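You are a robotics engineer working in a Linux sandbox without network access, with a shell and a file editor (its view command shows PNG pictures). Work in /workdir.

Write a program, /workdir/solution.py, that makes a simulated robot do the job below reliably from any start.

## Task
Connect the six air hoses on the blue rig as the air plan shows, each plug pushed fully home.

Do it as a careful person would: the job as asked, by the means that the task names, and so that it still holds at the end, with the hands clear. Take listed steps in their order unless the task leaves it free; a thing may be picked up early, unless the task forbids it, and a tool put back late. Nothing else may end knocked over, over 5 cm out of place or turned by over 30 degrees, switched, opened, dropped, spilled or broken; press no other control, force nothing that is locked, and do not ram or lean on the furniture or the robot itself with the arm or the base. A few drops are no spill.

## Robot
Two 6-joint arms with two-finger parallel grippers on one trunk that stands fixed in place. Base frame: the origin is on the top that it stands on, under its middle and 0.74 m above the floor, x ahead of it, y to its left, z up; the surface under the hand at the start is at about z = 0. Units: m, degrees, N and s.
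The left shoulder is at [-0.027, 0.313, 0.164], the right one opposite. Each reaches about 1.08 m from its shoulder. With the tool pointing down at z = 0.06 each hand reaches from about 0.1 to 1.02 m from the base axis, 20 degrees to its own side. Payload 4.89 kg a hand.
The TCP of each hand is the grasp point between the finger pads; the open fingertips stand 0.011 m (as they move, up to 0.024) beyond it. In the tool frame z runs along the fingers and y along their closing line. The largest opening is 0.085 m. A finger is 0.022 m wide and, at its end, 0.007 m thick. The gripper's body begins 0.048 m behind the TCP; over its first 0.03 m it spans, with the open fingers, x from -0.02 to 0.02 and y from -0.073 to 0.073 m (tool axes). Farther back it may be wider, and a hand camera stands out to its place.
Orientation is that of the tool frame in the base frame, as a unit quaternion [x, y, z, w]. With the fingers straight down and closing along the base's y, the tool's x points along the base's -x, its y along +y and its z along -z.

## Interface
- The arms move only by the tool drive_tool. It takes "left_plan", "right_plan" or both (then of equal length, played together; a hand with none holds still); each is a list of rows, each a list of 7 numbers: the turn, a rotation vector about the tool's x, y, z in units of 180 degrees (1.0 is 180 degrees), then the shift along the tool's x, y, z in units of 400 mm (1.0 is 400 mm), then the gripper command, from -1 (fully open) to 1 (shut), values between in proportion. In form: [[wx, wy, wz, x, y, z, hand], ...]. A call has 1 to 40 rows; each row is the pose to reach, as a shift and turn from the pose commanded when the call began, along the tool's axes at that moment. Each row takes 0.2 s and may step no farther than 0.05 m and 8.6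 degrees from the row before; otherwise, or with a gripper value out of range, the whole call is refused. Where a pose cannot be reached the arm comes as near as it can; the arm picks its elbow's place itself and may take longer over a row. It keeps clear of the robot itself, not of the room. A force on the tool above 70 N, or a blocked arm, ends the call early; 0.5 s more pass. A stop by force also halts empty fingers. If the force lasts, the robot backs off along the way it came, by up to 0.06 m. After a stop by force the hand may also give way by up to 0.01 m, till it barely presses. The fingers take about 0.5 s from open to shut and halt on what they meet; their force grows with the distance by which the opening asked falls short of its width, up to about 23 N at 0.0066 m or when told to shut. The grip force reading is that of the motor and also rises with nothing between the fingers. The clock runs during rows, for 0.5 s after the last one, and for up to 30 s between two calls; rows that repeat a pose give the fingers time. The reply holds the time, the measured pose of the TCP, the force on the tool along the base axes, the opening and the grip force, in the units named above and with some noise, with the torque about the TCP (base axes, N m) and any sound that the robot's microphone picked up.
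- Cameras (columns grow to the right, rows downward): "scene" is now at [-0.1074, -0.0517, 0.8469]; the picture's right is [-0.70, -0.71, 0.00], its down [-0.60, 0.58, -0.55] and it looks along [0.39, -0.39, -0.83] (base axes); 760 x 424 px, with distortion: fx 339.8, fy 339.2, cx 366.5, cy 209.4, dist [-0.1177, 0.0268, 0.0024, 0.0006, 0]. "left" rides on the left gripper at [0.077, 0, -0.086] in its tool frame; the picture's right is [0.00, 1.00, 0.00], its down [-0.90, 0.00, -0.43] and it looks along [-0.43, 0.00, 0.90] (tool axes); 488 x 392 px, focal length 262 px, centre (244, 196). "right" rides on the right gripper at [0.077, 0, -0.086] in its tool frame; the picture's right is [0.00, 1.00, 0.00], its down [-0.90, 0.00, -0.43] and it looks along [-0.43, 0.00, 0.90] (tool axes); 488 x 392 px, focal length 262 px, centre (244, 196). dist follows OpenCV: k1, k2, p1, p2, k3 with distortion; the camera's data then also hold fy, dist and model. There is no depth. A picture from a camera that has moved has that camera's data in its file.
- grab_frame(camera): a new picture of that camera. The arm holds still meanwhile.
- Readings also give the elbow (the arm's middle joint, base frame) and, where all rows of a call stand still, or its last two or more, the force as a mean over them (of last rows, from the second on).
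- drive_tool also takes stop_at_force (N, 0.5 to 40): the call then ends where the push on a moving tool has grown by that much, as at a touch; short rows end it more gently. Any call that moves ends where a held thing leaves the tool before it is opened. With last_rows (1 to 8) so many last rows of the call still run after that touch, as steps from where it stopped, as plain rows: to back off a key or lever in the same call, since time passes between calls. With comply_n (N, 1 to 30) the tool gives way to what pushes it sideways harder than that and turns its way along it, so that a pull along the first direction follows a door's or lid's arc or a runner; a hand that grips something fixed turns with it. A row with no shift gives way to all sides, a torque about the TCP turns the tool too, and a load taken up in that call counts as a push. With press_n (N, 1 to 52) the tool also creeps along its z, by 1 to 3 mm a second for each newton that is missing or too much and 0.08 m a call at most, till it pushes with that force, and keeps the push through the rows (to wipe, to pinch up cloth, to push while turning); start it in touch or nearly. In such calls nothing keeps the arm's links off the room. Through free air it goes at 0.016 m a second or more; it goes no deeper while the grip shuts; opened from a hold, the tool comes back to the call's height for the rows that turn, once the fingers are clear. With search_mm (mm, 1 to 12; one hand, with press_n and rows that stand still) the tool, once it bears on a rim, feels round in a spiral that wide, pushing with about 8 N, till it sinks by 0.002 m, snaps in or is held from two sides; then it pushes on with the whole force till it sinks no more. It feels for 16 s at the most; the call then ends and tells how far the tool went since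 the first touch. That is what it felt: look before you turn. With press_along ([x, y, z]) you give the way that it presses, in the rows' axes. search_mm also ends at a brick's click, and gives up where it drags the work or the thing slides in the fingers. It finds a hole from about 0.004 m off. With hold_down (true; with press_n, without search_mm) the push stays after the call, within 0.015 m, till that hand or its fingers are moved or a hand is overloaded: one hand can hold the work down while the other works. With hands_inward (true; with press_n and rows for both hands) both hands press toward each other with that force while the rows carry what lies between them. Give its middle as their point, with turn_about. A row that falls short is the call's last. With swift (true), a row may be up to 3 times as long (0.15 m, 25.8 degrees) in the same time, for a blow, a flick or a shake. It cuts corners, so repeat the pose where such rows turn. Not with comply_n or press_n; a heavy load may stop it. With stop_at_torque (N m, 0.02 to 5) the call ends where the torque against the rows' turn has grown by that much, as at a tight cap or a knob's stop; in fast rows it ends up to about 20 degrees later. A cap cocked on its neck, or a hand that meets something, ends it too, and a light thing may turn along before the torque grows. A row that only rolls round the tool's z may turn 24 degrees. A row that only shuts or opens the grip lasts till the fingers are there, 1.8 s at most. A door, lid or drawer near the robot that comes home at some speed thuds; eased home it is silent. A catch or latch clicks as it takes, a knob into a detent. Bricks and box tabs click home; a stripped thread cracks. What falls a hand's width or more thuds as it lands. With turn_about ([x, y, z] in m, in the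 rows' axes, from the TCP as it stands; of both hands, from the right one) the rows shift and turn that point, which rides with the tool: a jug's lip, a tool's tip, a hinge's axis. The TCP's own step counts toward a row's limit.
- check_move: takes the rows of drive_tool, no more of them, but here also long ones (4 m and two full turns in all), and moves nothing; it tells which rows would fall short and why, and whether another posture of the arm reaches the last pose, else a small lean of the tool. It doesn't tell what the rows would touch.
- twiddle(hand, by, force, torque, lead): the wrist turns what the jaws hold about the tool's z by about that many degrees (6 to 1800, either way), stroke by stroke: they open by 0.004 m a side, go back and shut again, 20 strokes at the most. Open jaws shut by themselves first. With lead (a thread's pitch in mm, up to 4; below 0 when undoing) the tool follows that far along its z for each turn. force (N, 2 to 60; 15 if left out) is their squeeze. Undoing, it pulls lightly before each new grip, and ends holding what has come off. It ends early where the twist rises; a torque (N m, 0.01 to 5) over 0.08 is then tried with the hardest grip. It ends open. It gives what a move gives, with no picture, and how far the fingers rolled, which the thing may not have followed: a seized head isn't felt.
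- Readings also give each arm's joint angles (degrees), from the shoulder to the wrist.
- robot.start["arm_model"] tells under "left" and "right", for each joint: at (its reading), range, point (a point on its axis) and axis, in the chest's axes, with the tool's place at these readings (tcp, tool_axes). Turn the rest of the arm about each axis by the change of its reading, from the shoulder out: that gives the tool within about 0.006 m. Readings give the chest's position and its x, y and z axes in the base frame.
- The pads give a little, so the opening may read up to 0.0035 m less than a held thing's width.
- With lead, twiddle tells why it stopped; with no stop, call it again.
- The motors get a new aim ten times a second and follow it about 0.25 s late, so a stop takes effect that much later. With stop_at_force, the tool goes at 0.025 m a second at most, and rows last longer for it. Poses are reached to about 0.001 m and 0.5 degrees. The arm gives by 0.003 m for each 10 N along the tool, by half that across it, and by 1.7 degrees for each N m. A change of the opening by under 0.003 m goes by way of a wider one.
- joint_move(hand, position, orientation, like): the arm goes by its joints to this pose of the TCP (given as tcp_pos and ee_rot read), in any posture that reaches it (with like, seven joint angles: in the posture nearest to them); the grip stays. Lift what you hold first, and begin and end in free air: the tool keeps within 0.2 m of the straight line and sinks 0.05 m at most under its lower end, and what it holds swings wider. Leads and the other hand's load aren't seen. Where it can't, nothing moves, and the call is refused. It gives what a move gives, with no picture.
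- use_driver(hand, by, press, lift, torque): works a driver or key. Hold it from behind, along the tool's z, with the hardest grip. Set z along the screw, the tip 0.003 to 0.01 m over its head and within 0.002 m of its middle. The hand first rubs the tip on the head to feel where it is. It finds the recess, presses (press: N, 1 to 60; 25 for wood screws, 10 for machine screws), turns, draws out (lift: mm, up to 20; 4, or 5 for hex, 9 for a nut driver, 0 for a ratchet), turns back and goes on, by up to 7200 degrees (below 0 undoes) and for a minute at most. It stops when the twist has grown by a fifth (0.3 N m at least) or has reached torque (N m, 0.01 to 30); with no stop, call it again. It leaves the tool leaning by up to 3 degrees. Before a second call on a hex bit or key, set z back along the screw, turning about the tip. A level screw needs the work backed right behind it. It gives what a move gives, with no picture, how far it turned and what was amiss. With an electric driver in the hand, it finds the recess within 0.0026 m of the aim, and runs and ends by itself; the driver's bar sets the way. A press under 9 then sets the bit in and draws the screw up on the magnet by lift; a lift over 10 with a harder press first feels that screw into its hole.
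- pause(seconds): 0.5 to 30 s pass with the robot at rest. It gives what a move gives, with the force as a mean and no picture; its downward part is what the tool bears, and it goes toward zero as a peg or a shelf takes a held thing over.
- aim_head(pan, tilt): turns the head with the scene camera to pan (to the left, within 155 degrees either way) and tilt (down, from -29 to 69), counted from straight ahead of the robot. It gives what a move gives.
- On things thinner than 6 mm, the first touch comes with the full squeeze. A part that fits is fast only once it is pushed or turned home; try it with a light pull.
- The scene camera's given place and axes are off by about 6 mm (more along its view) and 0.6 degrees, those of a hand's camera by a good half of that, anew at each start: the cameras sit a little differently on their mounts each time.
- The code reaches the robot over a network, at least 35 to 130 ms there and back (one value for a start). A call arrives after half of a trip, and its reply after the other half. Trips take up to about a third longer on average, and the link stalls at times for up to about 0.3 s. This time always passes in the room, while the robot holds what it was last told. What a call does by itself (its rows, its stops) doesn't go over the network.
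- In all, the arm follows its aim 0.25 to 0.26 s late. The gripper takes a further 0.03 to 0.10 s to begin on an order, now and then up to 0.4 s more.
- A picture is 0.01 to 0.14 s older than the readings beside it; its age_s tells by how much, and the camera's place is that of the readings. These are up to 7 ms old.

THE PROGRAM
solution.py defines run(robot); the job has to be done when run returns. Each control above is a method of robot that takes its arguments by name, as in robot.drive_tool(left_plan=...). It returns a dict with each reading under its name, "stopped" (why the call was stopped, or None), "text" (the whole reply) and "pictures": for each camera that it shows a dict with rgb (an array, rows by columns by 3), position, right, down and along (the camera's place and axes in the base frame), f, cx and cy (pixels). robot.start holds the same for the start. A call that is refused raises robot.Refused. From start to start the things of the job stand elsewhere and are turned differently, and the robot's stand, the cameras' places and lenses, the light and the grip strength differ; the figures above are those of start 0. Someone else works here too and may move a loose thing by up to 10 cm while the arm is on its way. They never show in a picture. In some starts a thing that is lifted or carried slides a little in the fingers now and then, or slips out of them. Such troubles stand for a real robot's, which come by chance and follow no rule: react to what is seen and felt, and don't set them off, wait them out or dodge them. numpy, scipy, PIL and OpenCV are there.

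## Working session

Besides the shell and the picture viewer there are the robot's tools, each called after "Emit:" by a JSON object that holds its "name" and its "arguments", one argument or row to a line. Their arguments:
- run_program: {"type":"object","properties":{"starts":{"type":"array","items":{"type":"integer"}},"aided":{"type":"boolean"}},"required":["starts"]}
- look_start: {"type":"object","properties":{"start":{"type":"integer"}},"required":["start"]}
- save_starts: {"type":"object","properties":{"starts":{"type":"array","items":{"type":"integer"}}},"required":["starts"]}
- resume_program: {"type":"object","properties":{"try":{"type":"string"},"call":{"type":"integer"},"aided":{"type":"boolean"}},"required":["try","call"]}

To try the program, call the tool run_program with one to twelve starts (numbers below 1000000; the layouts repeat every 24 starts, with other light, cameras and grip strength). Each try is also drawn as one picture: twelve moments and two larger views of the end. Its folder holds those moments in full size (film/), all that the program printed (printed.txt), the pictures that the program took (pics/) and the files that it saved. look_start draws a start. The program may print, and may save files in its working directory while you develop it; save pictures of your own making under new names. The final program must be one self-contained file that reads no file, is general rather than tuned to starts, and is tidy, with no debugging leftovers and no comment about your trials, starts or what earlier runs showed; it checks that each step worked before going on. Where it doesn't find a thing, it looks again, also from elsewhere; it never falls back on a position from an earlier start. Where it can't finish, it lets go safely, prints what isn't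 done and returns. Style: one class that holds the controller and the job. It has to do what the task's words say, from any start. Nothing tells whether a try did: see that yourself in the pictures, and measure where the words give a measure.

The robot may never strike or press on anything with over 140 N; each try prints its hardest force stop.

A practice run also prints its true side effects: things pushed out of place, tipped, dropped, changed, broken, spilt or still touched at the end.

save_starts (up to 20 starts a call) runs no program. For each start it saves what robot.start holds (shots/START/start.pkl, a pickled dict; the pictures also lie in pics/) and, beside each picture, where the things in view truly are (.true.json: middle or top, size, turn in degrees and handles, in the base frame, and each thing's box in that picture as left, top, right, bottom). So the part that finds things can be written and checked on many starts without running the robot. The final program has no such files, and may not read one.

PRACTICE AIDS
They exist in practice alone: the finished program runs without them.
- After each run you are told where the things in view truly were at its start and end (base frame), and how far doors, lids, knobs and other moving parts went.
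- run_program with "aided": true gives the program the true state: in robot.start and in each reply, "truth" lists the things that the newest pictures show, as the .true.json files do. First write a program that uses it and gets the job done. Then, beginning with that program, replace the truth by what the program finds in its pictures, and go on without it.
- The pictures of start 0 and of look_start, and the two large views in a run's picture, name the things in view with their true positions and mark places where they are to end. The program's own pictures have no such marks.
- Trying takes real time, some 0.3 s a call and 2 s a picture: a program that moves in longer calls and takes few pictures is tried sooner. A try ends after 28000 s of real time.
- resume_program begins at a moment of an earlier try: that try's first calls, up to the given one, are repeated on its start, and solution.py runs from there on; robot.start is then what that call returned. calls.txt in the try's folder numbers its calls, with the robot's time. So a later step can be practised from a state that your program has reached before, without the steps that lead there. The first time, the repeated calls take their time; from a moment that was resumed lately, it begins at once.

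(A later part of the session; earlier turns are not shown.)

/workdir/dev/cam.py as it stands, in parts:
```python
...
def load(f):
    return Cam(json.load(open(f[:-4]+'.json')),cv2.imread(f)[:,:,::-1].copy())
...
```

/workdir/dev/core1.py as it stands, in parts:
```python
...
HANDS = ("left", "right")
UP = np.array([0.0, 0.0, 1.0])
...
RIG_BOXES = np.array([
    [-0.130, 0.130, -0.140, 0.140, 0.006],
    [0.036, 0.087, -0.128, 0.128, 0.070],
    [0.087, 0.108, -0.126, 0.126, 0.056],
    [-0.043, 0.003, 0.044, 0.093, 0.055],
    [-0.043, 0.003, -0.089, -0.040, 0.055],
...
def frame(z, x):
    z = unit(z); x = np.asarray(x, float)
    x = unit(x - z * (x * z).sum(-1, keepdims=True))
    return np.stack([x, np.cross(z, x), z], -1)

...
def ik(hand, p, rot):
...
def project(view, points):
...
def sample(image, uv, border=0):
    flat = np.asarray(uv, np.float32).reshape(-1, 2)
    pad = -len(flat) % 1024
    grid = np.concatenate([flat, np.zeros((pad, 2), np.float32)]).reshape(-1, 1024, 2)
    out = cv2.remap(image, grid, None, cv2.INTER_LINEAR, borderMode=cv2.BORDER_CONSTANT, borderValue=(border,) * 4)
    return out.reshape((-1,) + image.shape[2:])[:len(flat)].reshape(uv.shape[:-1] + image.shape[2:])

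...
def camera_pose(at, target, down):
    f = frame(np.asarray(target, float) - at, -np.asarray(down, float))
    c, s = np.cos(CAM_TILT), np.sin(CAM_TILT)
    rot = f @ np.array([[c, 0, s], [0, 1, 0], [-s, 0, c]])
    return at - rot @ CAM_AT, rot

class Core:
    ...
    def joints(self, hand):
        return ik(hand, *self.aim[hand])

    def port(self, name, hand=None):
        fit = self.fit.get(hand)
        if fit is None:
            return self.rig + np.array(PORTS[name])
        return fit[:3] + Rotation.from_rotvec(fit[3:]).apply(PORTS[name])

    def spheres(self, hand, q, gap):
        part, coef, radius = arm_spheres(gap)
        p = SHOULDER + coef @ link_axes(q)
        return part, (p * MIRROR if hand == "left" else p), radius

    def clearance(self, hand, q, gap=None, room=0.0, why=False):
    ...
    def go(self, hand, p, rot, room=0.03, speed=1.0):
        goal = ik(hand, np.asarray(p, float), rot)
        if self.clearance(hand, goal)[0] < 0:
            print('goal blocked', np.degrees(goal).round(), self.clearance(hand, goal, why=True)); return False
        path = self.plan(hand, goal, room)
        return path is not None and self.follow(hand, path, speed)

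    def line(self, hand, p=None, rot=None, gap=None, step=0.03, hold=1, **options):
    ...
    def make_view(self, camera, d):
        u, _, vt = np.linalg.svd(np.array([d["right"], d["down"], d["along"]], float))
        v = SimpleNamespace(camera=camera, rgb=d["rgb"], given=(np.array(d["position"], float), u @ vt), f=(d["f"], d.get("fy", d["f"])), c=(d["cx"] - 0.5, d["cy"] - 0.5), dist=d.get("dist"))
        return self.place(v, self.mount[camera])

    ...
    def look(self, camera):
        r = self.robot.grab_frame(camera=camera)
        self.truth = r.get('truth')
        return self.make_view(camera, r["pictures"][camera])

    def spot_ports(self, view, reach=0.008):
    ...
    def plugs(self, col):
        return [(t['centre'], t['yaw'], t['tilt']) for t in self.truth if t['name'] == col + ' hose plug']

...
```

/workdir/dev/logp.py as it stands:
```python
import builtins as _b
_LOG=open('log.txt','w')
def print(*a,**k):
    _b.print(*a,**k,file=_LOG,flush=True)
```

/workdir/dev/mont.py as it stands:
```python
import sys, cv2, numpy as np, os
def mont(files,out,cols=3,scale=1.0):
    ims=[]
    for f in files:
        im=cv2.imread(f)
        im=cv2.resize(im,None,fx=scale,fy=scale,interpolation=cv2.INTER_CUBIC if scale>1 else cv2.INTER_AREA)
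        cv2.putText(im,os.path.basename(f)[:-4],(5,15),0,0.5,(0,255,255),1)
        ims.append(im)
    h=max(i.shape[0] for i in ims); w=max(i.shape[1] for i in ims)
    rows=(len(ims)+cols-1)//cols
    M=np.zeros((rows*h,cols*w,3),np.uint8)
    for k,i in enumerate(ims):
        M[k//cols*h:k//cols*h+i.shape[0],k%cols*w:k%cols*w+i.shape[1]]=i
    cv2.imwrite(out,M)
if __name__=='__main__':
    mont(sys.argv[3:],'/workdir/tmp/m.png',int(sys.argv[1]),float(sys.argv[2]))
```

Emit:
{"name": "resume_program", "arguments": {
  "try": "runs/011_start16",
  "call": 31,
  "aided": true
}}

```text
start 16: the program ran to its end; ended at 61 s after 14 calls; force stops 0; side effects: ar black hose b is still touched; picture: runs/012_start16/film.png
truly, at the start (base frame, m): blue air hose middle [0.396, -0.291, 0.004]; blue hose plug middle [0.286, -0.286, 0.007], turned -81.0 degrees; blue hose plug middle [0.293, -0.331, 0.007], turned -81.0 degrees; black air hose middle [0.246, 0.207, 0.004]; black hose plug middle [0.136, 0.189, 0.007], turned -61.0 degrees; black hose plug middle [0.159, 0.149, 0.007], turned -61.0 degrees; green air hose middle [0.27, 0.361, 0.004]; yellow air hose middle [0.194, -0.311, 0.004]; orange air hose middle [0.218, -0.205, 0.004]; orange hose plug middle [0.121, -0.155, 0.007], turned -105.0 degrees; orange hose plug middle [0.109, -0.2, 0.007], turned -105.0 degrees; red air hose middle [0.348, 0.263, 0.004]; red hose plug middle [0.248, 0.308, 0.007], turned -102.0 degrees; red hose plug middle [0.239, 0.263, 0.007], turned -102.0 degrees; air plan middle [0.536, -0.028, 0.133], turned -90.0 degrees
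truly, at the end (base frame, m): blue air hose middle [0.396, -0.291, 0.004]; blue hose plug middle [0.286, -0.286, 0.007], turned -81.0 degrees; blue hose plug middle [0.293, -0.331, 0.007], turned -81.0 degrees; black air hose middle [0.368, 0.057, 0.184]; black hose plug middle [0.358, 0.072, 0.096], turned -38.0 degrees; black hose plug middle [0.373, 0.056, 0.071], turned -32.0 degrees; green air hose middle [0.27, 0.361, 0.004]; green hose plug middle [0.162, 0.382, 0.007], turned -89.0 degrees; green hose plug middle [0.163, 0.336, 0.007], turned -89.0 degrees; yellow air hose middle [0.194, -0.311, 0.004]; orange air hose middle [0.218, -0.205, 0.004]; orange hose plug middle [0.121, -0.155, 0.007], turned -105.0 degrees; orange hose plug middle [0.109, -0.2, 0.007], turned -105.0 degrees; red air hose middle [0.348, 0.263, 0.004]; red hose plug middle [0.248, 0.308, 0.007], turned -102.0 degrees; red hose plug middle [0.239, 0.263, 0.007], turned -102.0 degrees
```

```bash
cd /workdir; cat runs/012_start16/log.txt | cut -c1-300; ls runs/012_start16/pics; python3 dev/mont.py 3 1.0 runs/012_start16/pics/0[4-9]*.png
```

```text
goal blocked [-13.  53. 136.  -0.  13. -99.] [-1.]
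[([0.361, 0.071, 0.098], -38.0, 29), ([0.373, 0.056, 0.081], -32.0, 1)]
drive left 3 t 51.6 err [ 0.  -0.1  2. ] F [-0.1, 1.3, 6.5] [-1.02, 1.39, 6.21] gap 0.0139   real 0.6
[] ['stopped', 'text', 'time', "left joints allow a turn about the tool's z of", 'chest position', 'chest axes', 'head pan, tilt', 'truth', 'pictures']
1 [ 0.     -0.0001  0.    ]
drive left 3 t 52.9 err [ 0.  -0.3  3.9] F [-1.2, 2.7, 8.6] [-1.61, 1.8, 9.03] gap 0.0139   real 0.8
[] ['stopped', 'text', 'time', "left joints allow a turn about the tool's z of", 'chest position', 'chest axes', 'head pan, tilt', 'truth', 'pictures']
2 [ 0.     -0.0003 -0.0001]
[([0.361, 0.071, 0.098], -38.0, 29), ([0.373, 0.055, 0.081], -32.0, 1)]
drive left 3 t 54.2 err [ 0.  -0.5  3.5] F [-1.8, 3.1, 10.2] [-1.94, 2.95, 11.1] gap 0.0139   real 0.8
[] ['stopped', 'text', 'time', "left joints allow a turn about the tool's z of", 'chest position', 'chest axes', 'head pan, tilt', 'truth', 'pictures']
3 [ 0.     -0.0005 -0.0025]
drive left 3 t 55.4 err [-0.1 -0.3  3.8] F [-1.5, 2.5, 10.1] [-1.66, 2.59, 10.73] gap 0.0139   real 0.8
[] ['stopped', 'text', 'time', "left joints allow a turn about the tool's z of", 'chest position', 'chest axes', 'head pan, tilt', 'truth', 'pictures']
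4 [-1.0e-04 -3.0e-04 -4.2e-03]
[([0.36, 0.071, 0.097], -38.0, 31), ([0.373, 0.055, 0.077], -32.0, 1)]
drive left 3 t 56.8 err [ 0.1 -0.1  3.6] F [-3.0, 0.8, 9.8] [-1.75, 0.88, 9.97] gap 0.0139   real 0.8
[] ['stopped', 'text', 'time', "left joints allow a turn about the tool's z of", 'chest position', 'chest axes', 'head pan, tilt', 'truth', 'pictures']
5 [ 0.0001 -0.0001 -0.0064]
drive left 3 t 58.0 err [ 0.1 -0.3  3.7] F [-2.0, 3.4, 9.7] [-2.02, 2.7, 10.08] gap 0.0139   real 1.0
[] ['stopped', 'text', 'time', "left joints allow a turn about the tool's z of", 'chest position', 'chest axes', 'head pan, tilt', 'truth', 'pictures']
6 [ 0.0001 -0.0003 -0.0083]
[([0.359, 0.072, 0.097], -38.0, 33), ([0.373, 0.056, 0.073], -32.0, 1)]
drive left 3 t 59.4 err [-0.2 -0.1  3.9] F [-1.4, 3.3, 10.4] [-2.32, 3.54, 11.21] gap 0.0139   real 0.8
['heard: snap'] ['stopped', 'text', 'time', "left joints allow a turn about the tool's z of", 'chest position', 'chest axes', 'head pan, tilt', 'heard', 'truth', 'pictures']
7 [-0.0002 -0.0001 -0.0101]
drive left 3 t 60.6 err [-0.2 -0.2  5.8] F [-2.0, 3.7, 14.1] [-2.85, 3.91, 14.69] gap 0.0139   real 0.9
[] ['stopped', 'text', 'time', "left joints allow a turn about the tool's z of", 'chest position', 'chest axes', 'head pan, tilt', 'truth', 'pictures']
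8 [-0.0002 -0.0002 -0.0102]
[([0.358, 0.072, 0.096], -38.0, 34), ([0.373, 0.056, 0.071], -32.0, 1)]
040_right.json
040_right.png
044_right.json
044_right.png
047_right.json
047_right.png
051_right.json
051_right.png
054_right.json
054_right.png
055_left.json
055_left.png
```

View /workdir/tmp/m.png

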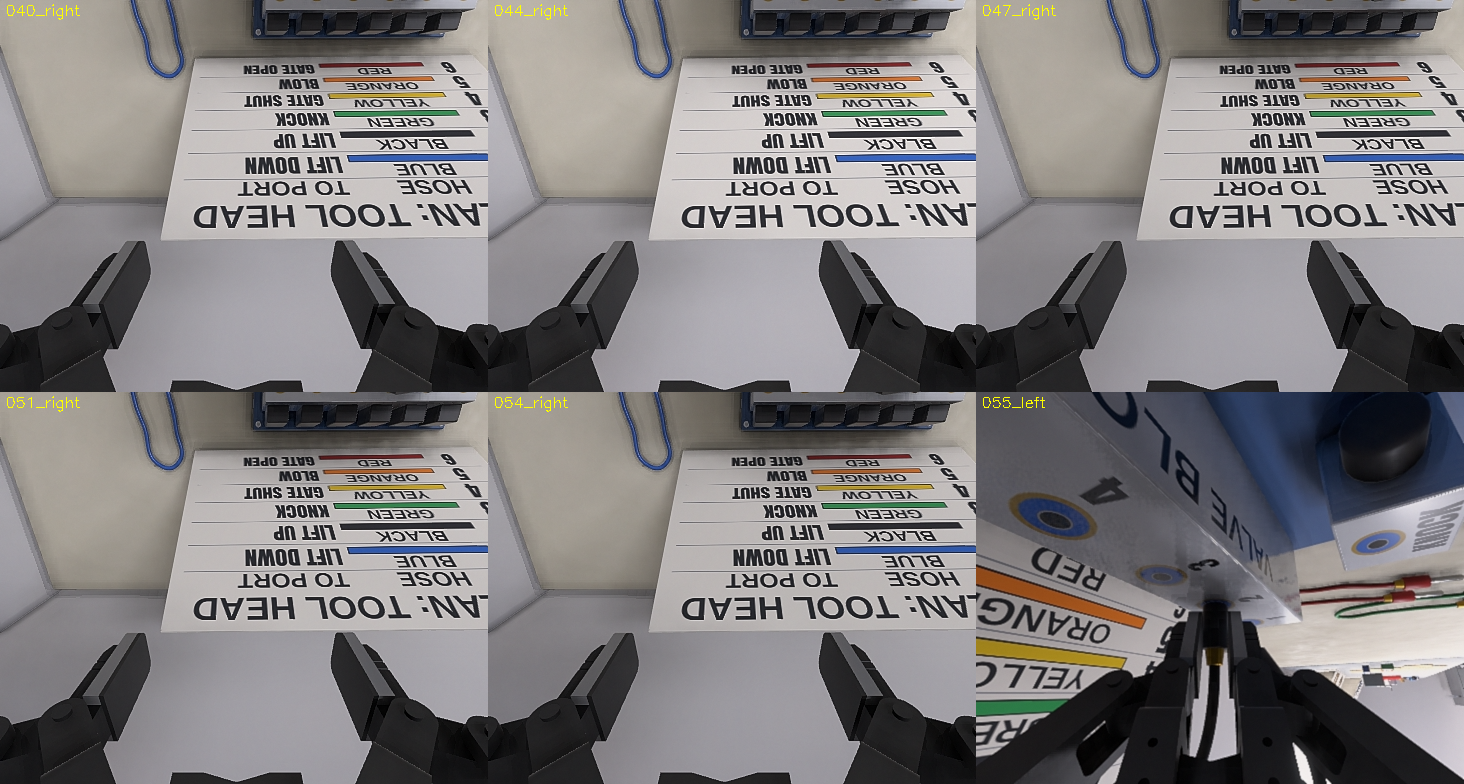

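```bash
cd /workdir; tail -n 3 runs/012_start16/calls.txt; cat > dev/e2.py <<'EOF'
def run(robot):
    b=Core(robot); b.rig=np.array([0.304,-0.010,0]); h='left'
    p0,R=b.aim[h]
    b.line(h,p0,hold=2); print(b.state.get('heard'))
    b.line(h,p0+UP*0.003,hold=2); print(b.state.get('heard'))
    b.line(h,p0+UP*0.005,hold=2); print(b.state.get('heard'))
    b.line(h,p0,hold=1)
    b.look(h); print(b.plugs('black'))
    b.line(h,gap=0.022,hold=2); b.look(h); print(b.plugs('black'))
    b.line(h,p0-R[:,2]*0.03); b.look(h); print(b.plugs('black'))
    b.line(h,p0-R[:,2]*0.10); b.look(h); print(b.plugs('black'))
    b.line(h,p0-R[:,2]*0.18,gap=0.085); b.look(h); print(b.plugs('black'))
    t=np.array([0.36,0.06,0.13])
    for az,el in [(0,35),(-40,35),(-80,35),(0,70)]:
        a=np.radians(az); e=np.radians(el); d=np.array([np.cos(a),np.sin(a),0])
        if b.go(h,*camera_pose(t+0.28*(UP*np.sin(e)-d*np.cos(e)),t,-UP),room=0.12) or b.go(h,*camera_pose(t+0.28*(UP*np.sin(e)-d*np.cos(e)),t,UP),room=0.12):
            b.look(h); print(b.plugs('black'))
    b.look('scene')
EOF
cat dev/logp.py dev/core1.py dev/e2.py > solution.py
```

```text
43 60.6 s drive_tool
44 60.7 s grab_frame
45 60.8 s grab_frame
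```

Emit:
{"name": "resume_program", "arguments": {
  "try": "runs/012_start16",
  "call": 45,
  "aided": true
}}

```text
start 16: the program ran to its end; ended at 94 s after 23 calls; force stops 0; side effects: none; picture: runs/013_start16/film.png
truly, at the start (base frame, m): blue air hose middle [0.396, -0.291, 0.004]; blue hose plug middle [0.286, -0.286, 0.007], turned -81.0 degrees; blue hose plug middle [0.293, -0.331, 0.007], turned -81.0 degrees; black air hose middle [0.246, 0.207, 0.004]; black hose plug middle [0.136, 0.189, 0.007], turned -61.0 degrees; black hose plug middle [0.159, 0.149, 0.007], turned -61.0 degrees; green air hose middle [0.27, 0.361, 0.004]; yellow air hose middle [0.194, -0.311, 0.004]; orange air hose middle [0.218, -0.205, 0.004]; orange hose plug middle [0.121, -0.155, 0.007], turned -105.0 degrees; orange hose plug middle [0.109, -0.2, 0.007], turned -105.0 degrees; red air hose middle [0.348, 0.263, 0.004]; red hose plug middle [0.248, 0.308, 0.007], turned -102.0 degrees; red hose plug middle [0.239, 0.263, 0.007], turned -102.0 degrees; air plan middle [0.536, -0.028, 0.133], turned -90.0 degrees
truly, at the end (base frame, m): blue air hose middle [0.396, -0.291, 0.004]; blue hose plug middle [0.286, -0.286, 0.007], turned -81.0 degrees; blue hose plug middle [0.293, -0.331, 0.007], turned -81.0 degrees; black air hose middle [0.369, 0.052, 0.185]; black hose plug middle [0.357, 0.073, 0.098], turned -32.0 degrees; black hose plug middle [0.373, 0.056, 0.071], turned -32.0 degrees; green air hose middle [0.27, 0.361, 0.004]; yellow air hose middle [0.194, -0.311, 0.004]; orange air hose middle [0.218, -0.205, 0.004]; orange hose plug middle [0.121, -0.155, 0.007], turned -105.0 degrees; orange hose plug middle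 [0.109, -0.2, 0.007], turned -105.0 degrees; red air hose middle [0.348, 0.263, 0.004]; red hose plug middle [0.248, 0.308, 0.007], turned -102.0 degrees; air plan middle [0.536, -0.028, 0.133], turned -90.0 degrees
```

```bash
cd /workdir; cat runs/013_start16/log.txt | cut -c1-300; ls runs/013_start16/pics | tr '\n' ' '; python3 dev/mont.py 3 1.0 $(ls runs/013_start16/pics/0[5-9]*left.png | tail -n 9)
```

```text
drive left 3 t 62.0 err [0. 0. 0.] F [-2.4, 4.1, 15.2] [-3.03, 4.17, 14.7] gap 0.014   real 0.7
None
drive left 3 t 63.2 err [ 0.   0.1 -3. ] F [-2.6, 2.5, 9.3] [-1.78, 3.27, 8.64] gap 0.014   real 0.9
None
drive left 3 t 64.4 err [ 0.1  0.3 -4.9] F [-0.6, 1.5, 2.8] [-0.47, 1.62, 3.16] gap 0.014   real 0.7
None
drive left 2 t 65.4 err [ 0.   0.1 -0.1] F [-3.6, 4.5, 17.8]  gap 0.014   real 0.7
[([0.358, 0.071, 0.096], -34.0, 34), ([0.373, 0.056, 0.071], -32.0, 1)]
drive left 3 t 67.4 err [ 0.   0.1 -0.1] F [-0.1, 0.5, -0.1] [0.01, 0.11, 0.14] gap 0.0224   real 1.1
[([0.357, 0.073, 0.098], -32.0, 26), ([0.373, 0.056, 0.071], -32.0, 1)]
drive left 3 t 68.7 err [-0.   0.5 -5.4] F [-1.3, -0.5, -0.1]  gap 0.0224   real 0.6
[([0.357, 0.073, 0.098], -32.0, 26), ([0.373, 0.056, 0.071], -32.0, 1)]
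drive left 4 t 70.3 err [ 1.1  0.8 -4.9] F [0.3, -0.3, 0.6]  gap 0.0224   real 0.5
[([0.357, 0.073, 0.098], -32.0, 26), ([0.373, 0.056, 0.071], -32.0, 1)]
drive left 4 t 71.8 err [ 0.3  1.3 -4.6] F [-0.4, -0.3, 0.3]  gap 0.085   real 0.5
[([0.357, 0.073, 0.098], -32.0, 26), ([0.373, 0.056, 0.071], -32.0, 1)]
goal blocked [  84.   21.  143.  196.  169. -123.] [-1.]
drive left 10 t 74.6 err [ 1.2  0.9 -4.8] F [0.5, -0.8, -0.2]  gap 0.085   real 0.7
[([0.357, 0.073, 0.098], -32.0, 26), ([0.373, 0.056, 0.071], -32.0, 1)]
goal blocked [nan nan nan nan nan nan] [-1.]
drive left 7 t 76.8 err [ 1.2  1.7 -6.4] F [0.8, -0.2, -0.3]  gap 0.085   real 0.7
[([0.357, 0.073, 0.098], -32.0, 26), ([0.373, 0.056, 0.071], -32.0, 1)]
drive left 27 t 83.3 err [ 0.9  1.3 -6.4] F [0.3, -0.5, -0.2]  gap 0.085   real 1.7
[([0.357, 0.073, 0.098], -32.0, 26), ([0.373, 0.056, 0.071], -32.0, 1)]
drive left 40 t 92.6 err [ 1.3  1.4 -6. ] F [-0.2, 0.1, -0.5]  gap 0.085   real 2.4
drive left 4 t 94.0 err [ 1.   2.3 -5.9] F [-0.2, 0.0, 0.8]  gap 0.085   real 0.8
[([0.357, 0.073, 0.098], -32.0, 26), ([0.373, 0.056, 0.071], -32.0, 1)]
057_left.json 057_left.png 063_left.json 063_left.png 066_left.json 066_left.png 068_left.json 068_left.png 070_left.json 070_left.png 072_left.json 072_left.png 075_left.json 075_left.png 077_left.json 077_left.png 080_left.json 080_left.png 084_left.json 084_left.png 085_scene.json 085_scene.png 
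```

View /workdir/tmp/m.png

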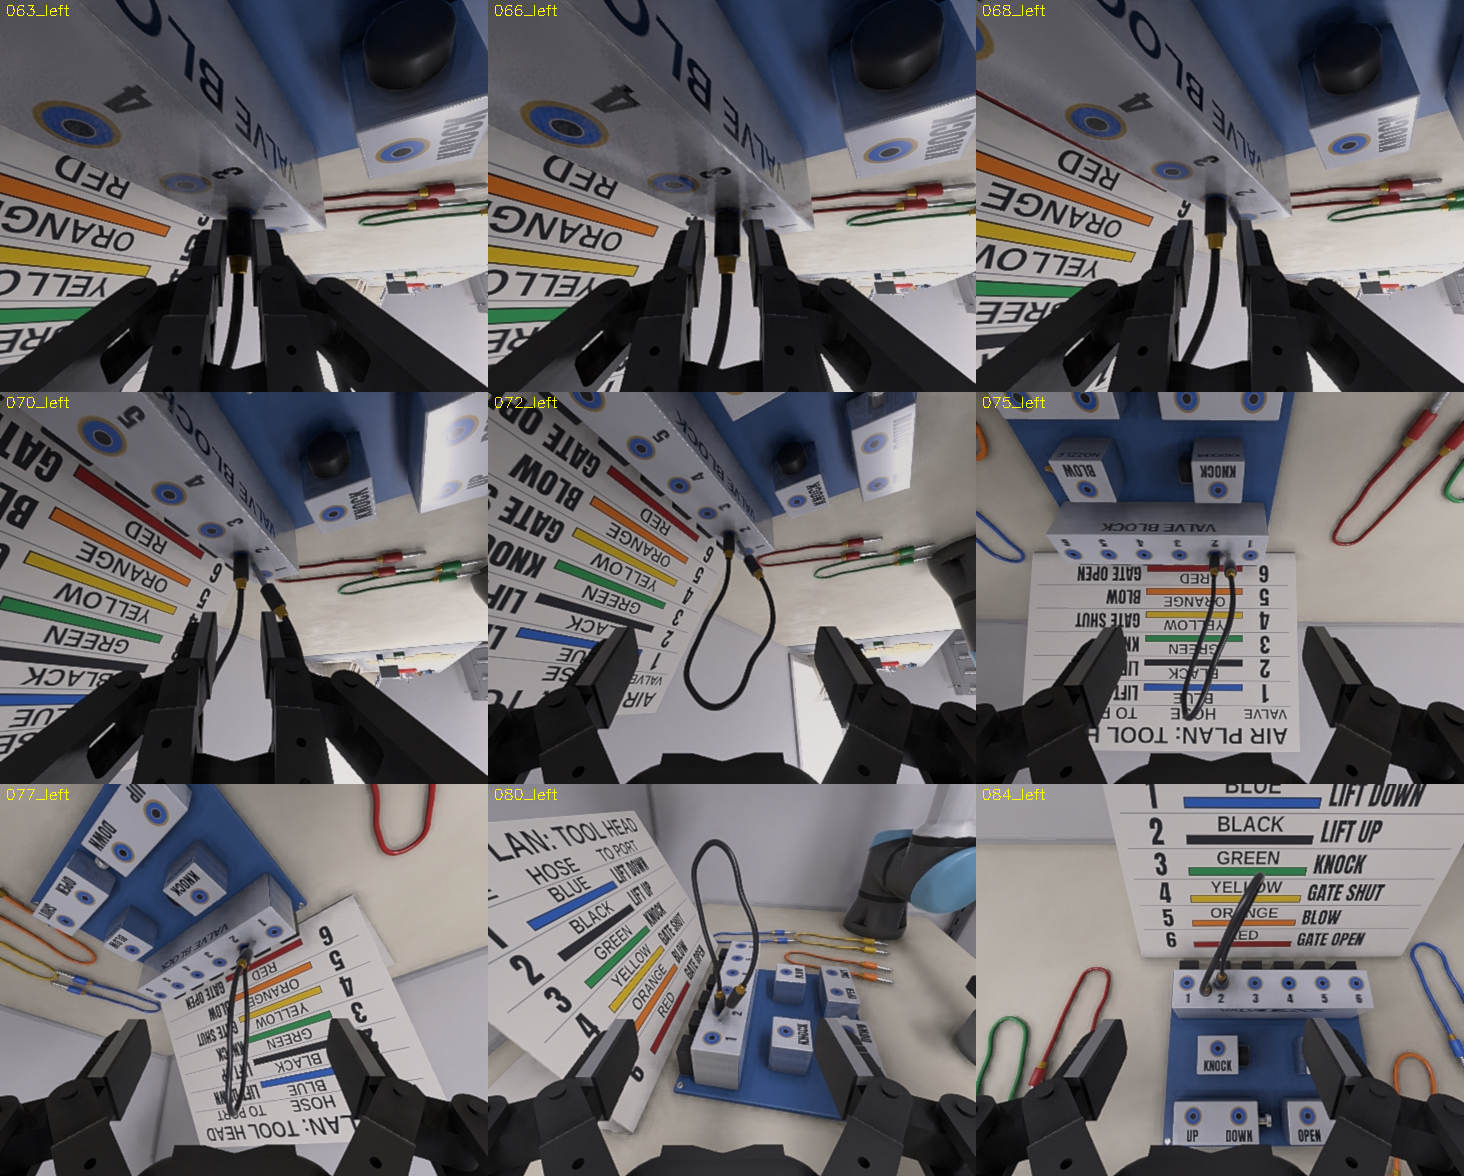

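```bash
cd /workdir; cat > dev/o1.py <<'EOF'
import sys; sys.path.insert(0,'dev')
from core1 import *
class R: pass
def core(s):
    r=R(); r.start=pickle.load(open(f'shots/{s}/start.pkl','rb')); return Core(r)
def hidden(b,view,P):
    out=np.zeros(P.shape[:-1],bool)
    d=P-view.pos; L=np.linalg.norm(d,axis=-1); d=d/L[...,None]
    for h in HANDS:
        part,p,r=b.spheres(h,b.joints(h),0.085)
        for c,rad,k in zip(p,r,part):
            v=c-view.pos
            if np.linalg.norm(v)<rad+0.03: continue
            t=d@v
            out|=(t>0)&(t<L)&(v@v-t*t<(rad+0.008)**2)
    return out
if __name__=='__main__':
    tiles=[]
    X,Y=np.meshgrid(np.arange(0.75,-0.05,-0.005),np.arange(0.45,-1.05,-0.005),indexing='ij'); P=np.stack([X,Y,X*0+0.02],-1)
    for s in range(24):
        b=core(s); im=np.zeros(X.shape+(3,),np.uint8)
        for c in ('left','right','scene'):
            v=b.make_view(c,b.state['pictures'][c]); uv=project(v,P)
            ok=(uv[...,0]>0)&(uv[...,1]>0)&(uv[...,0]<v.rgb.shape[1]-1)&(uv[...,1]<v.rgb.shape[0]-1)&~hidden(b,v,P)
            im[ok]=sample(v.rgb,uv)[ok]
        im=np.ascontiguousarray(im[...,::-1]); cv2.putText(im,str(s),(3,15),0,0.5,(0,255,255),1); tiles.append(im)
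    cv2.imwrite('tmp/m.png',np.vstack([np.hstack(tiles[i:i+4]) for i in range(0,24,4)]))
EOF
python3 dev/o1.py
```

```text
(no output)
```

View /workdir/tmp/m.png

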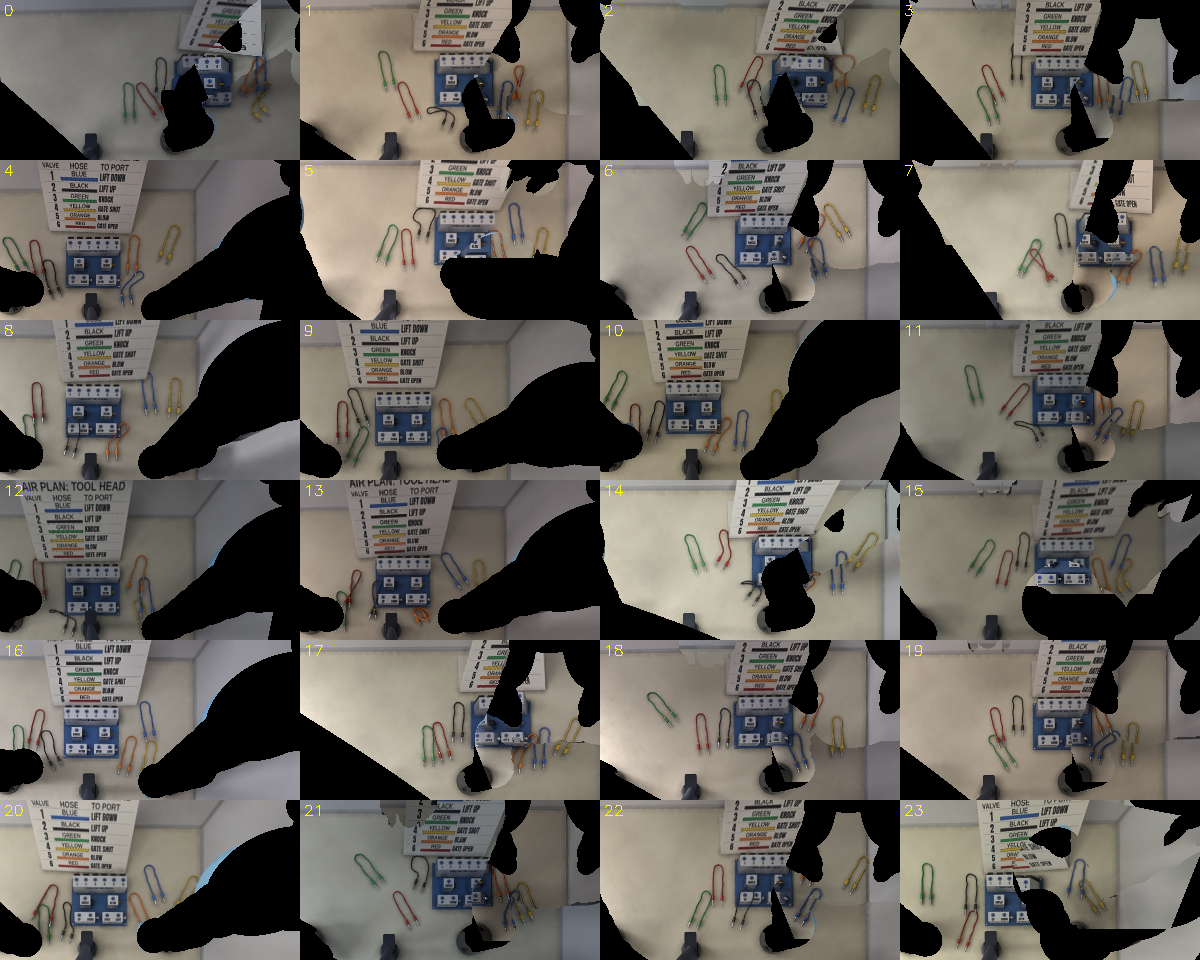

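```bash
cd /workdir; cat > dev/o2.py <<'EOF'
import sys; sys.path.insert(0,'dev')
from o1 import *
def find_rig(b,views):
    res=0.005
    X,Y=np.mgrid[-0.2:0.95:res,-1.1:1.1:res]
    kx,ky=np.mgrid[-32:33,-34:35]*res
    def inside(box,m=0): return (kx>box[0]-m)&(kx<box[1]+m)&(ky>box[2]-m)&(ky<box[3]+m)
    blocks=np.any([inside(B,0.004) for B in RIG_BOXES[1:]],0)
    plate=inside(RIG_BOXES[0],-0.002)&~blocks
    layers=[(0.006,plate*1.0-0.7*(~inside(RIG_BOXES[0],0.003)))]
    layers+=[(B[4],-1.0*inside(B,-0.003)) for B in RIG_BOXES[[1,3,4,5,6]]]
    score=np.zeros(X.shape,np.float32)
    for v in views:
        rgb=cv2.GaussianBlur(v.rgb.astype(np.float32),(0,0),0.7)+6
        blue=np.clip((np.log(rgb[...,2]/rgb[...,0])-0.2)/0.3,0,1)
        for z,k in layers:
            P=np.stack([X,Y,X*0+z],-1)
            e=sample(blue,project(v,P))*~hidden(b,v,P)
            score+=cv2.filter2D(e.astype(np.float32),-1,k.astype(np.float32),borderType=cv2.BORDER_CONSTANT)
    i,j=np.unravel_index(score.argmax(),score.shape)
    s2=score.copy(); s2[max(i-6,0):i+7,j-6:j+7]=0
    return np.array([X[i,j],Y[i,j],0]),score.max()/plate.sum(),s2.max()/plate.sum()
if __name__=='__main__':
    out={}
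    for s in range(24):
        b=core(s); views=[b.make_view(c,b.state['pictures'][c]) for c in ('scene','left','right')]
        t=time.time(); b.rig,sc,s2=find_rig(b,views); t=time.time()-t
        d=[]
        for v in views:
            for n,uv in b.spot_ports(v,0.018).items():
                p=b.port(n); r=least_squares(lambda x:project(v,p+[x[0],x[1],0])-uv,[0,0]).x; d.append(r)
        print(s,b.rig.round(3),round(sc,2),round(s2,2),len(d),np.round(np.median(d,0),3) if d else '', round(t,1))
        out[s]=b.rig+(np.r_[np.median(d,0),0] if len(d)>1 else 0)
    pickle.dump(out,open('tmp/rigs.pkl','wb'))
EOF
python3 dev/o2.py
```

```text
0 [ 0.35  -0.565  0.   ] 0.47 0.34 5 [0.001 0.006] 1.7
1 [ 0.36 -0.36  0.  ] 0.99 0.6 7 [-0.006  0.003] 1.8
2 [ 0.355 -0.56   0.   ] 0.55 0.34 2 [ 0.004 -0.002] 2.5
3 [ 0.35 -0.35  0.  ] 0.7 0.42 1 [ 0.003 -0.012] 2.9
4 [ 0.25  -0.015  0.   ] 0.62 0.31 6 [0.011 0.005] 2.0
5 [ 0.355 -0.365  0.   ] 0.86 0.44 8 [-0.002  0.003] 1.6
6 [ 0.36  -0.365  0.   ] 1.06 0.69 6 [-0.006  0.005] 2.6
7 [ 0.355 -0.565  0.   ] 0.44 0.23 0  2.7
8 [ 0.305 -0.015  0.   ] 0.58 0.29 0  2.1
9 [ 0.265 -0.065  0.   ] 0.6 0.32 0  1.8
10 [ 0.325 -0.015  0.   ] 0.56 0.36 0  2.6
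11 [ 0.36 -0.36  0.  ] 0.85 0.47 3 [-0.007  0.002] 2.8
12 [ 0.21 -0.01  0.  ] 0.62 0.29 0  2.1
13 [ 0.25  -0.065  0.   ] 0.64 0.3 0  1.6
14 [ 0.355 -0.455  0.   ] 0.35 0.28 0  1.6
15 [ 0.355 -0.36   0.   ] 0.87 0.49 13 [-0.001 -0.   ] 3.3
16 [ 0.3   -0.005  0.   ] 0.77 0.4 2 [ 0.005 -0.006] 3.5
17 [ 0.355 -0.55   0.   ] 0.61 0.38 0  4.3
18 [ 0.355 -0.36   0.   ] 1.13 0.62 7 [ 0.003 -0.001] 4.0
19 [ 0.345 -0.36   0.   ] 1.05 0.56 0  3.5
20 [ 0.26  -0.045  0.   ] 0.62 0.29 0  3.5
21 [ 0.345 -0.355  0.   ] 1.09 0.66 8 [ 0.013 -0.005] 4.2
22 [ 0.36 -0.36  0.  ] 0.95 0.54 5 [-0.005  0.004] 4.8
23 [ 0.265 -0.11   0.   ] 0.46 0.3 0  3.9
```

```bash
cd /workdir; cat > dev/f1.py <<'EOF'
import sys; sys.path.insert(0,'dev')
from o1 import *
rigs=pickle.load(open('tmp/rigs.pkl','rb'))
def grip(th,flip):
    t=np.radians(th); s,c=np.sin(t),np.cos(t)
    z=np.array([-c,0,s]); x=np.array([s,0,c])*(-1 if flip else 1)
    T=np.array([-0.006+0.011*s,0,-0.004-0.011*c])
    return T-0.0245*z, frame(z,x)
class C(Core):
    def joints(self,h): return np.radians([-100,0,30,30,90,0]) if h=='left' else np.radians([-100,0,30,30,90,0])
    def spheres(self,h,q,gap):
        part,p,r=Core.spheres(self,h,q,gap)
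        return (part,p+5,r) if p.ndim==2 else (part,p,r)
def core(s):
    r=R(); r.start=pickle.load(open(f'shots/{s}/start.pkl','rb')); b=C(r); b.rig=rigs[s]; return b
if __name__=='__main__':
  az=np.radians(np.arange(0,360,15)); F=frame(np.tile(-UP,(len(az),1)),np.stack([np.cos(az),np.sin(az),az*0],-1))
  for s in map(int,sys.argv[1:]):
    b=core(s); print('start',s,b.rig.round(3), ' cols: az 0..345 step 15; L left R right B both')
    print(' '*10+''.join('%-25s'%str(g) for g in [(20,1),(35,1),(50,0),(62,0)]))
    for n in ['1','3','4','6','KNOCK','BLOW','LIFT UP','LIFT DOWN','GATE OPEN','GATE SHUT']:
        line='%-10s'%n
        for th,flip in [(20,1),(35,1),(50,0),(62,0)]:
            p,r=grip(th,flip); ok={}
            for h in HANDS:
                ok[h]=np.all([b.clearance(h,ik(h,b.port(n)+UP*dz+F@p,F@r),gap=0.02)>0 for dz in (0.001,0.07)],0)
            line+=''.join('.LRB'[int(l)+2*int(r_)] for l,r_ in zip(ok['left'],ok['right']))+'|'
        print(line)
EOF
python3 dev/f1.py 16 12 23 1 14 0
```

```text
start 16 [ 0.305 -0.011  0.   ]  cols: az 0..345 step 15; L left R right B both
          (20, 1)                  (35, 1)                  (50, 0)                  (62, 0)                  
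1         .....LL...RLL.LL.RBR....|.....BBRRRRBBLBLBBBB....|....LBBBBBBBBBBBBBBBB...|...LBBBBBBBBBBBBBBBBBB..|
3         .....LBLL.RL..L.RRBR....|.....BBBBRRBBBBLBBBB....|....BBBBBBBBBBBBBBBBB...|...LBBBBBBBBBBBBBBBBBR..|
4         .....LBLLRR..RL..RBR....|.....BBBBRBBBBLBBBBB....|....BBBBBBBBBBBBBBBBB...|...LBBBBBBBBBBBBBBBBBR..|
6         .....LBL.RRRRLL.........|.....BBBBRBRBBLLLLBB....|....BBBBBBBBBBBBBBBBR...|...BBBBBBBBBBBBBBBBBBR..|
KNOCK     ....LBRR..RL.....BBBR...|...BBBRRRRBLLLBLBBBBBB..|BBBLLBBBRBBBBBBBBBBBBRRB|BBBLLBBBBBBBBBBBBBBBBRRB|
BLOW      ....LBBB.....RL..LLBR...|...BBBBBBRBRRRLLLLLBBR..|BBLLBBBBBBBBBBLLLLBBRRBB|BBLLBBBBBBBBBLLLLLBBRRBB|
LIFT UP   ...LBRR..........LLBB...|BBBBBRRRRRRLL...LBBBBBBB|BBBLLBRRRRRLL...BBBBRRRB|BBBBLBBRRRBBB...BBBBBRRB|
LIFT DOWN ...LBRRR........LLBBB...|BBBBBRRRRRL.....LBBBBBBB|BBBLLBRRRBLL...BBBBBRRBB|BBBLLBBBBBBB...BBBBBRRBB|
GATE OPEN ....BBBRR........LLLB...|BBBBBBBBR....RRLLLLLBBBB|BBBLLBBBBB...R.LLLLLRRBB|BBBLLBBBBB...LLLLLLLRRBB|
GATE SHUT ....BBRR....R.....LLBR..|BBBBBBBBR...RRLLLLLLBBBB|BBLLBBBBB..R..LLLLLL.RBB|BBLLBBBBB..LLLLLLLLL.BBB|
start 12 [ 0.21 -0.01  0.  ]  cols: az 0..345 step 15; L left R right B both
          (20, 1)                  (35, 1)                  (50, 0)                  (62, 0)                  
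1         .....LR...R.L....BLR....|.....BRRRRRLLLBLLBBB....|....LBBRRRRBBBBBBBBBB...|...LLBBBBBBBBBBBBBBBBR..|
3         .....LRR..L...R..LBR....|.....BBRRRBL.RBLBBBB....|....LBBBBBBBBBBBBBBBR...|...LLBBBBBBBBBBBBBBBBR..|
4         .....LBB.....RB..LLR....|.....BBBBRBL.RBLLLLB....|....BBBBBBBBBBBLLBBBR...|...LBBBBBBBBBBLLLLBBRR..|
6         ......RB....RL....L.....|.....BBBRBRRRLLLLLLB....|....BBBBBBBLLLLLLLBBR...|...LBBBBBBLLLLLLLBBBRR..|
KNOCK     ....LRR..........LBBR...|...LBRRRRRL......BBBBB..|BBBLLBRRRRLL....BBBBRRBB|BBBBLBBBBBBL....BBBBRRBB|
BLOW      ....LBBR..........LLR...|...BBBBB......LLLLLLBR..|BBLLLBBBB......LLLLBRRBB|BBBLLBBBB.....LLLLLL.BBB|
LIFT UP   ...LR...............B...|BBBBRRRRRRR..........BBB|BBBB..RRRR.L.........RBB|BBBBL.RRRRL..........RBB|
LIFT DOWN ...LRR..............B...|BBBBRRRR.............BBB|BBBBL.RR.............RBB|BBBBLLB..............BBB|
GATE OPEN ....B...........L..LL...|BBBB............LLLLLBBB|BBBL............LLL..LBB|BBBB............LLL..LLB|
GATE SHUT ....B........R......LR..|BBBB.........RLLL..LLBBR|BBBL..........LLLLL..BBB|BBBL...........LLLL..LLL|
start 23 [ 0.265 -0.11   0.   ]  cols: az 0..345 step 15; L left R right B both
          (20, 1)                  (35, 1)                  (50, 0)                  (62, 0)                  
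1         .....LBL..RL..L...BR....|.....BBBBRBBBBBLBBBB....|....BBBBBBBBBBBBBBBBB...|...LBBBBBBBBBBBBBBBBBR..|
3         .....LBL..R...L...RR....|.....BBBBRBRBBLLLLBB....|....BBBBBBBBBBBBLBBBR...|...LBBBBBBBBBBBBBBBBRR..|
4         .....LBL.RRR.LL...RR....|.....BBBRRRRBLLLLLBB....|....BBBBBBBBBBLLLBBBR...|...BBBBBBBBBBBBLBBBBRR..|
6         ......RL.RR.......RR....|.....BBBRBRLLLL...RR....|....BBBBBBBBLLLLLLBRR...|...BBBBBBBBLLLLLLLBBRR..|
KNOCK     ....LBBR.........LLBR...|...BBBBBRRL..RRLLLLBBR..|BBLLLBBBBBB..RBBLLBBRRBB|BBBLBBBBBBB..BBBBBBBRRBB|
BLOW      ....LBBR...R.L......R...|...BBBBBRRRR.LL...LLBR..|BLLLBBBBBBBRLLLLLLLLRRBB|BLLBBBBBBBBLLLLLLLLLRBBB|
LIFT UP   ...LBRRR........LLLLB...|BBBBBRRR.........LLLBBBB|BBBLLBB..........LLBRRBB|BBBLLBB..........BBBRRBB|
LIFT DOWN ...BBBR............LB...|BBBBBBB.......RLLLLLBBBB|BBBLLBB........LLLL.RBBB|BBBLLBB.....R.RBLLLLRBBB|
GATE OPEN ....BBR....RRL.....LL...|BBBBBBBB...RRLLL...LLBBB|BBLLBBBB...RRLLLLLL..BBB|BBLLBBBB..RR.LLLLLL..LBB|
GATE SHUT ....BBR....RLL..........|RBBBBBBR..RRLLL.....LLBR|BLLLBBBBRRR.LLLL.....LBB|BLLLBBBBBR..LLLLLLL..LLB|
start 1 [ 0.354 -0.357  0.   ]  cols: az 0..345 step 15; L left R right B both
          (20, 1)                  (35, 1)                  (50, 0)                  (62, 0)                  
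1         .....BLLRRBLLL...RRR....|.....BBBRRBBLLLL.RRR....|....BBBBBBBBBLLLBRRRR...|...BBBBBBBBBBBBBBBRRRR..|
3         .....LLBRRLL....RRRR....|.....BBBRRBLL...RRRR....|....BBBBBBBLLLLRRRRRR...|...BBBBBBBBBBBBRRRRRRR..|
4         .......BR......RRRRR....|.....RBBRBLL...RRRRR....|....RBBBBBLLLL.RRRRRR...|...BBBBBBBBBLBRRRRRRRR..|
6         ......RR.......RRRRR....|.....RRBRLL....RRRRR....|....RBBBBLLL..RRRRRRR...|...RBBBBBBBL.RRRRRRRRR..|
KNOCK     ....BBL.RR........RRR...|...BBBBBRBLL......RRRR..|LLBBBBBBBBLLLLL.LRRRRRR.|LBBBBBBBBLLLLLLLLBRRRRBL|
BLOW      ....R.LR.........RRRR...|...RRBBB.L.......RRRRR..|RRBBBBBBLLL......RRRR...|RRBBBBBBLLLL....RRRRRR..|
LIFT UP   ...BBBR.............R...|BBBBBBBBRR.LL.......RRRB|LLBBBBBBBLLLLL......RBBB|LLBBBBBBLLLLLLLLLLLBRBBB|
LIFT DOWN ...BBBR..R..............|RBBBBBBRRL..........RRRR|LBBBBBBBLLLLL.......RR.L|LBBBBBLLLLLLLL......RBBL|
GATE OPEN ....BR..............R...|RRBBBBB.............RRRR|RBBBBBLLLL..........R...|BBBBBBLLLLL........RR..R|
GATE SHUT ....R..............RRR..|RRBBBBB............RRRRR|RRBBBBLLL..........R...R|RRBBBBLLL.........RR..RR|
start 14 [ 0.355 -0.455  0.   ]  cols: az 0..345 step 15; L left R right B both
          (20, 1)                  (35, 1)                  (50, 0)                  (62, 0)                  
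1         .....LLBRRL.....RRRR....|.....BBBRRLLL...RRRR....|....BBBBBBBLLLLRRRRRR...|...BBBBBBBBBBBBRRRRRRR..|
3         ......BRR.L....RRRRR....|.....BBBRLL....RRRRR....|....RBBBBBLL...RRRRRR...|...BBBBBBBBLLRRRRRRRRR..|
4         ......RRR.....RRRRRR....|.....RRBRLL...RRRRRR....|....RBBBBLLL..RRRRRRR...|...RBBBBBBB.RRRRRRRRRR..|
6         .....RR.......RRRRRR....|.....RRBRL....RRRRRR....|....RRBBB....RRRRRRRR...|...RRRRRRRRRRRRRRRRRR...|
KNOCK     ....BLLRR.........RRR...|...BBBBBRL.......RRRRR..|RBBBBBBBBLL......RRRRR..|RBBBBBBBBLLLL...RRRRRR..|
BLOW      .....RR........RRRRRR...|...RRBB........RRRRRRR..|RRRRBBBLL......RRRRR...R|RRRRBBBLLL....RRRRRR..RR|
LIFT UP   ...BBR..R...............|RBBBBBBR.L..........RRRR|LBBBBBBBLLL.........R...|BBBBBBBBLLLL........RR.L|
LIFT DOWN ...BB..R............R...|RRBBBBB.............RRRR|RBBBBBBLLL..............|RBBBBBBLLL.........RR..R|
GATE OPEN ..................RRR...|RRBBBBL...........RRRRRR|RRBBBBLL..........R...RR|RRRBBBLL.........RR...RR|
GATE SHUT .....R..........RRRRRR..|RRRBBLL.........RRRRRRRR|RRRBBLL.........RRR...RR|RRRRBLL.........RRR..RRR|
start 0 [ 0.351 -0.559  0.   ]  cols: az 0..345 step 15; L left R right B both
          (20, 1)                  (35, 1)                  (50, 0)                  (62, 0)                  
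1         .....LBRR......RRRRR....|.....BBBRLL....RRRRR....|....BBBBBLLL..RRRRRRR...|...RBBBBBBBL.RRRRRRRRR..|
3         .....RRR......RRRRRR....|.....RBBRL....RRRRRR....|....RRBBBL...RRRRRRRR...|...RRRRRRRRRRRRRRRRRR...|
4         .....RR......RRRRRRR....|.....RRRRL...RRRRRRR....|....RRRRR....RRRRRRR....|...RRRRRRRRRRRRRRRRRR...|
6         .....R.......RRRRRRR....|.....RRR....RRRRRRRR....|....RRRRRRRRRRRRRRRR....|...RRRRRRRRRRRRRRRRR....|
KNOCK     ....LLB.........RRRRR...|...BBBB.........RRRRRR..|RRRBBBBLL.......RRRR...R|RRRBBBBBLL.....RRRRRR..R|
BLOW      ....RR.......RRRRRRRR...|...RRRB......RRRRRRRRR..|RRRRRRR......RRRRRR...RR|RRRRRRRR....RRRRRRRR..RR|
LIFT UP   ...BL.R............RR...|RRBBBBB............RRRRR|RRBBBBLLL..............R|RRBBBBLLL.........RR..RR|
LIFT DOWN ....LR............RRR...|RRRBBBL..........RRRRRRR|RRRBBLLL.........RR...RR|RRRBBLLL.........RR...RR|
GATE OPEN ....R..........RRRRRR...|RRRRBLL........RRRRRRRRR|RRRRRLL.......RRRR...RRR|RRRRR.........RRRRR..RRR|
GATE SHUT ....R........RRRRRRRRR..|RRRRR........RRRRRRRRRRR|RRRRR........RRRRR...RRR|RRRRR.......RRRRRRR..RRR|
```

```bash
cd /workdir; cat > dev/p1.py <<'EOF'
import sys,json; sys.path.insert(0,'dev')
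from o1 import *
tiles={c:[] for c in ['blue','black','green','yellow','orange','red']}
for s in range(24):
    b=core(s)
    for c in HANDS:
        v=b.make_view(c,b.state['pictures'][c]); T=json.load(open(f'shots/{s}/pics/000_{c}.true.json'))['things']
        for t in T:
            if t['name'].endswith('plug'):
                p=np.array(t['centre']); d=np.linalg.norm(p-v.pos); uv=project(v,p)
                if 35<uv[0]<450 and 35<uv[1]<355:
                    x,y=uv.round().astype(int); im=cv2.resize(v.rgb[y-32:y+32,x-32:x+32,::-1],None,fx=2,fy=2,interpolation=cv2.INTER_CUBIC)
                    cv2.putText(im,'%d %.2f'%(s,d),(2,10),0,0.35,(0,255,255),1); tiles[t['name'].split()[0]].append((d,s,im))
rows=[]
for c,t in tiles.items():
    print(c,len(t)); seen=set(); r=[]
    for d,s,im in sorted(t,key=lambda a:a[0]):
        if s not in seen: seen.add(s); r.append(im)
    r=(r+[np.zeros((128,128,3),np.uint8)]*11)[:11]; rows.append(np.hstack(r))
cv2.imwrite('tmp/m.png',np.vstack(rows))
EOF
python3 dev/p1.py
```

```text
blue 26
black 6
green 10
yellow 24
orange 25
red 0
```

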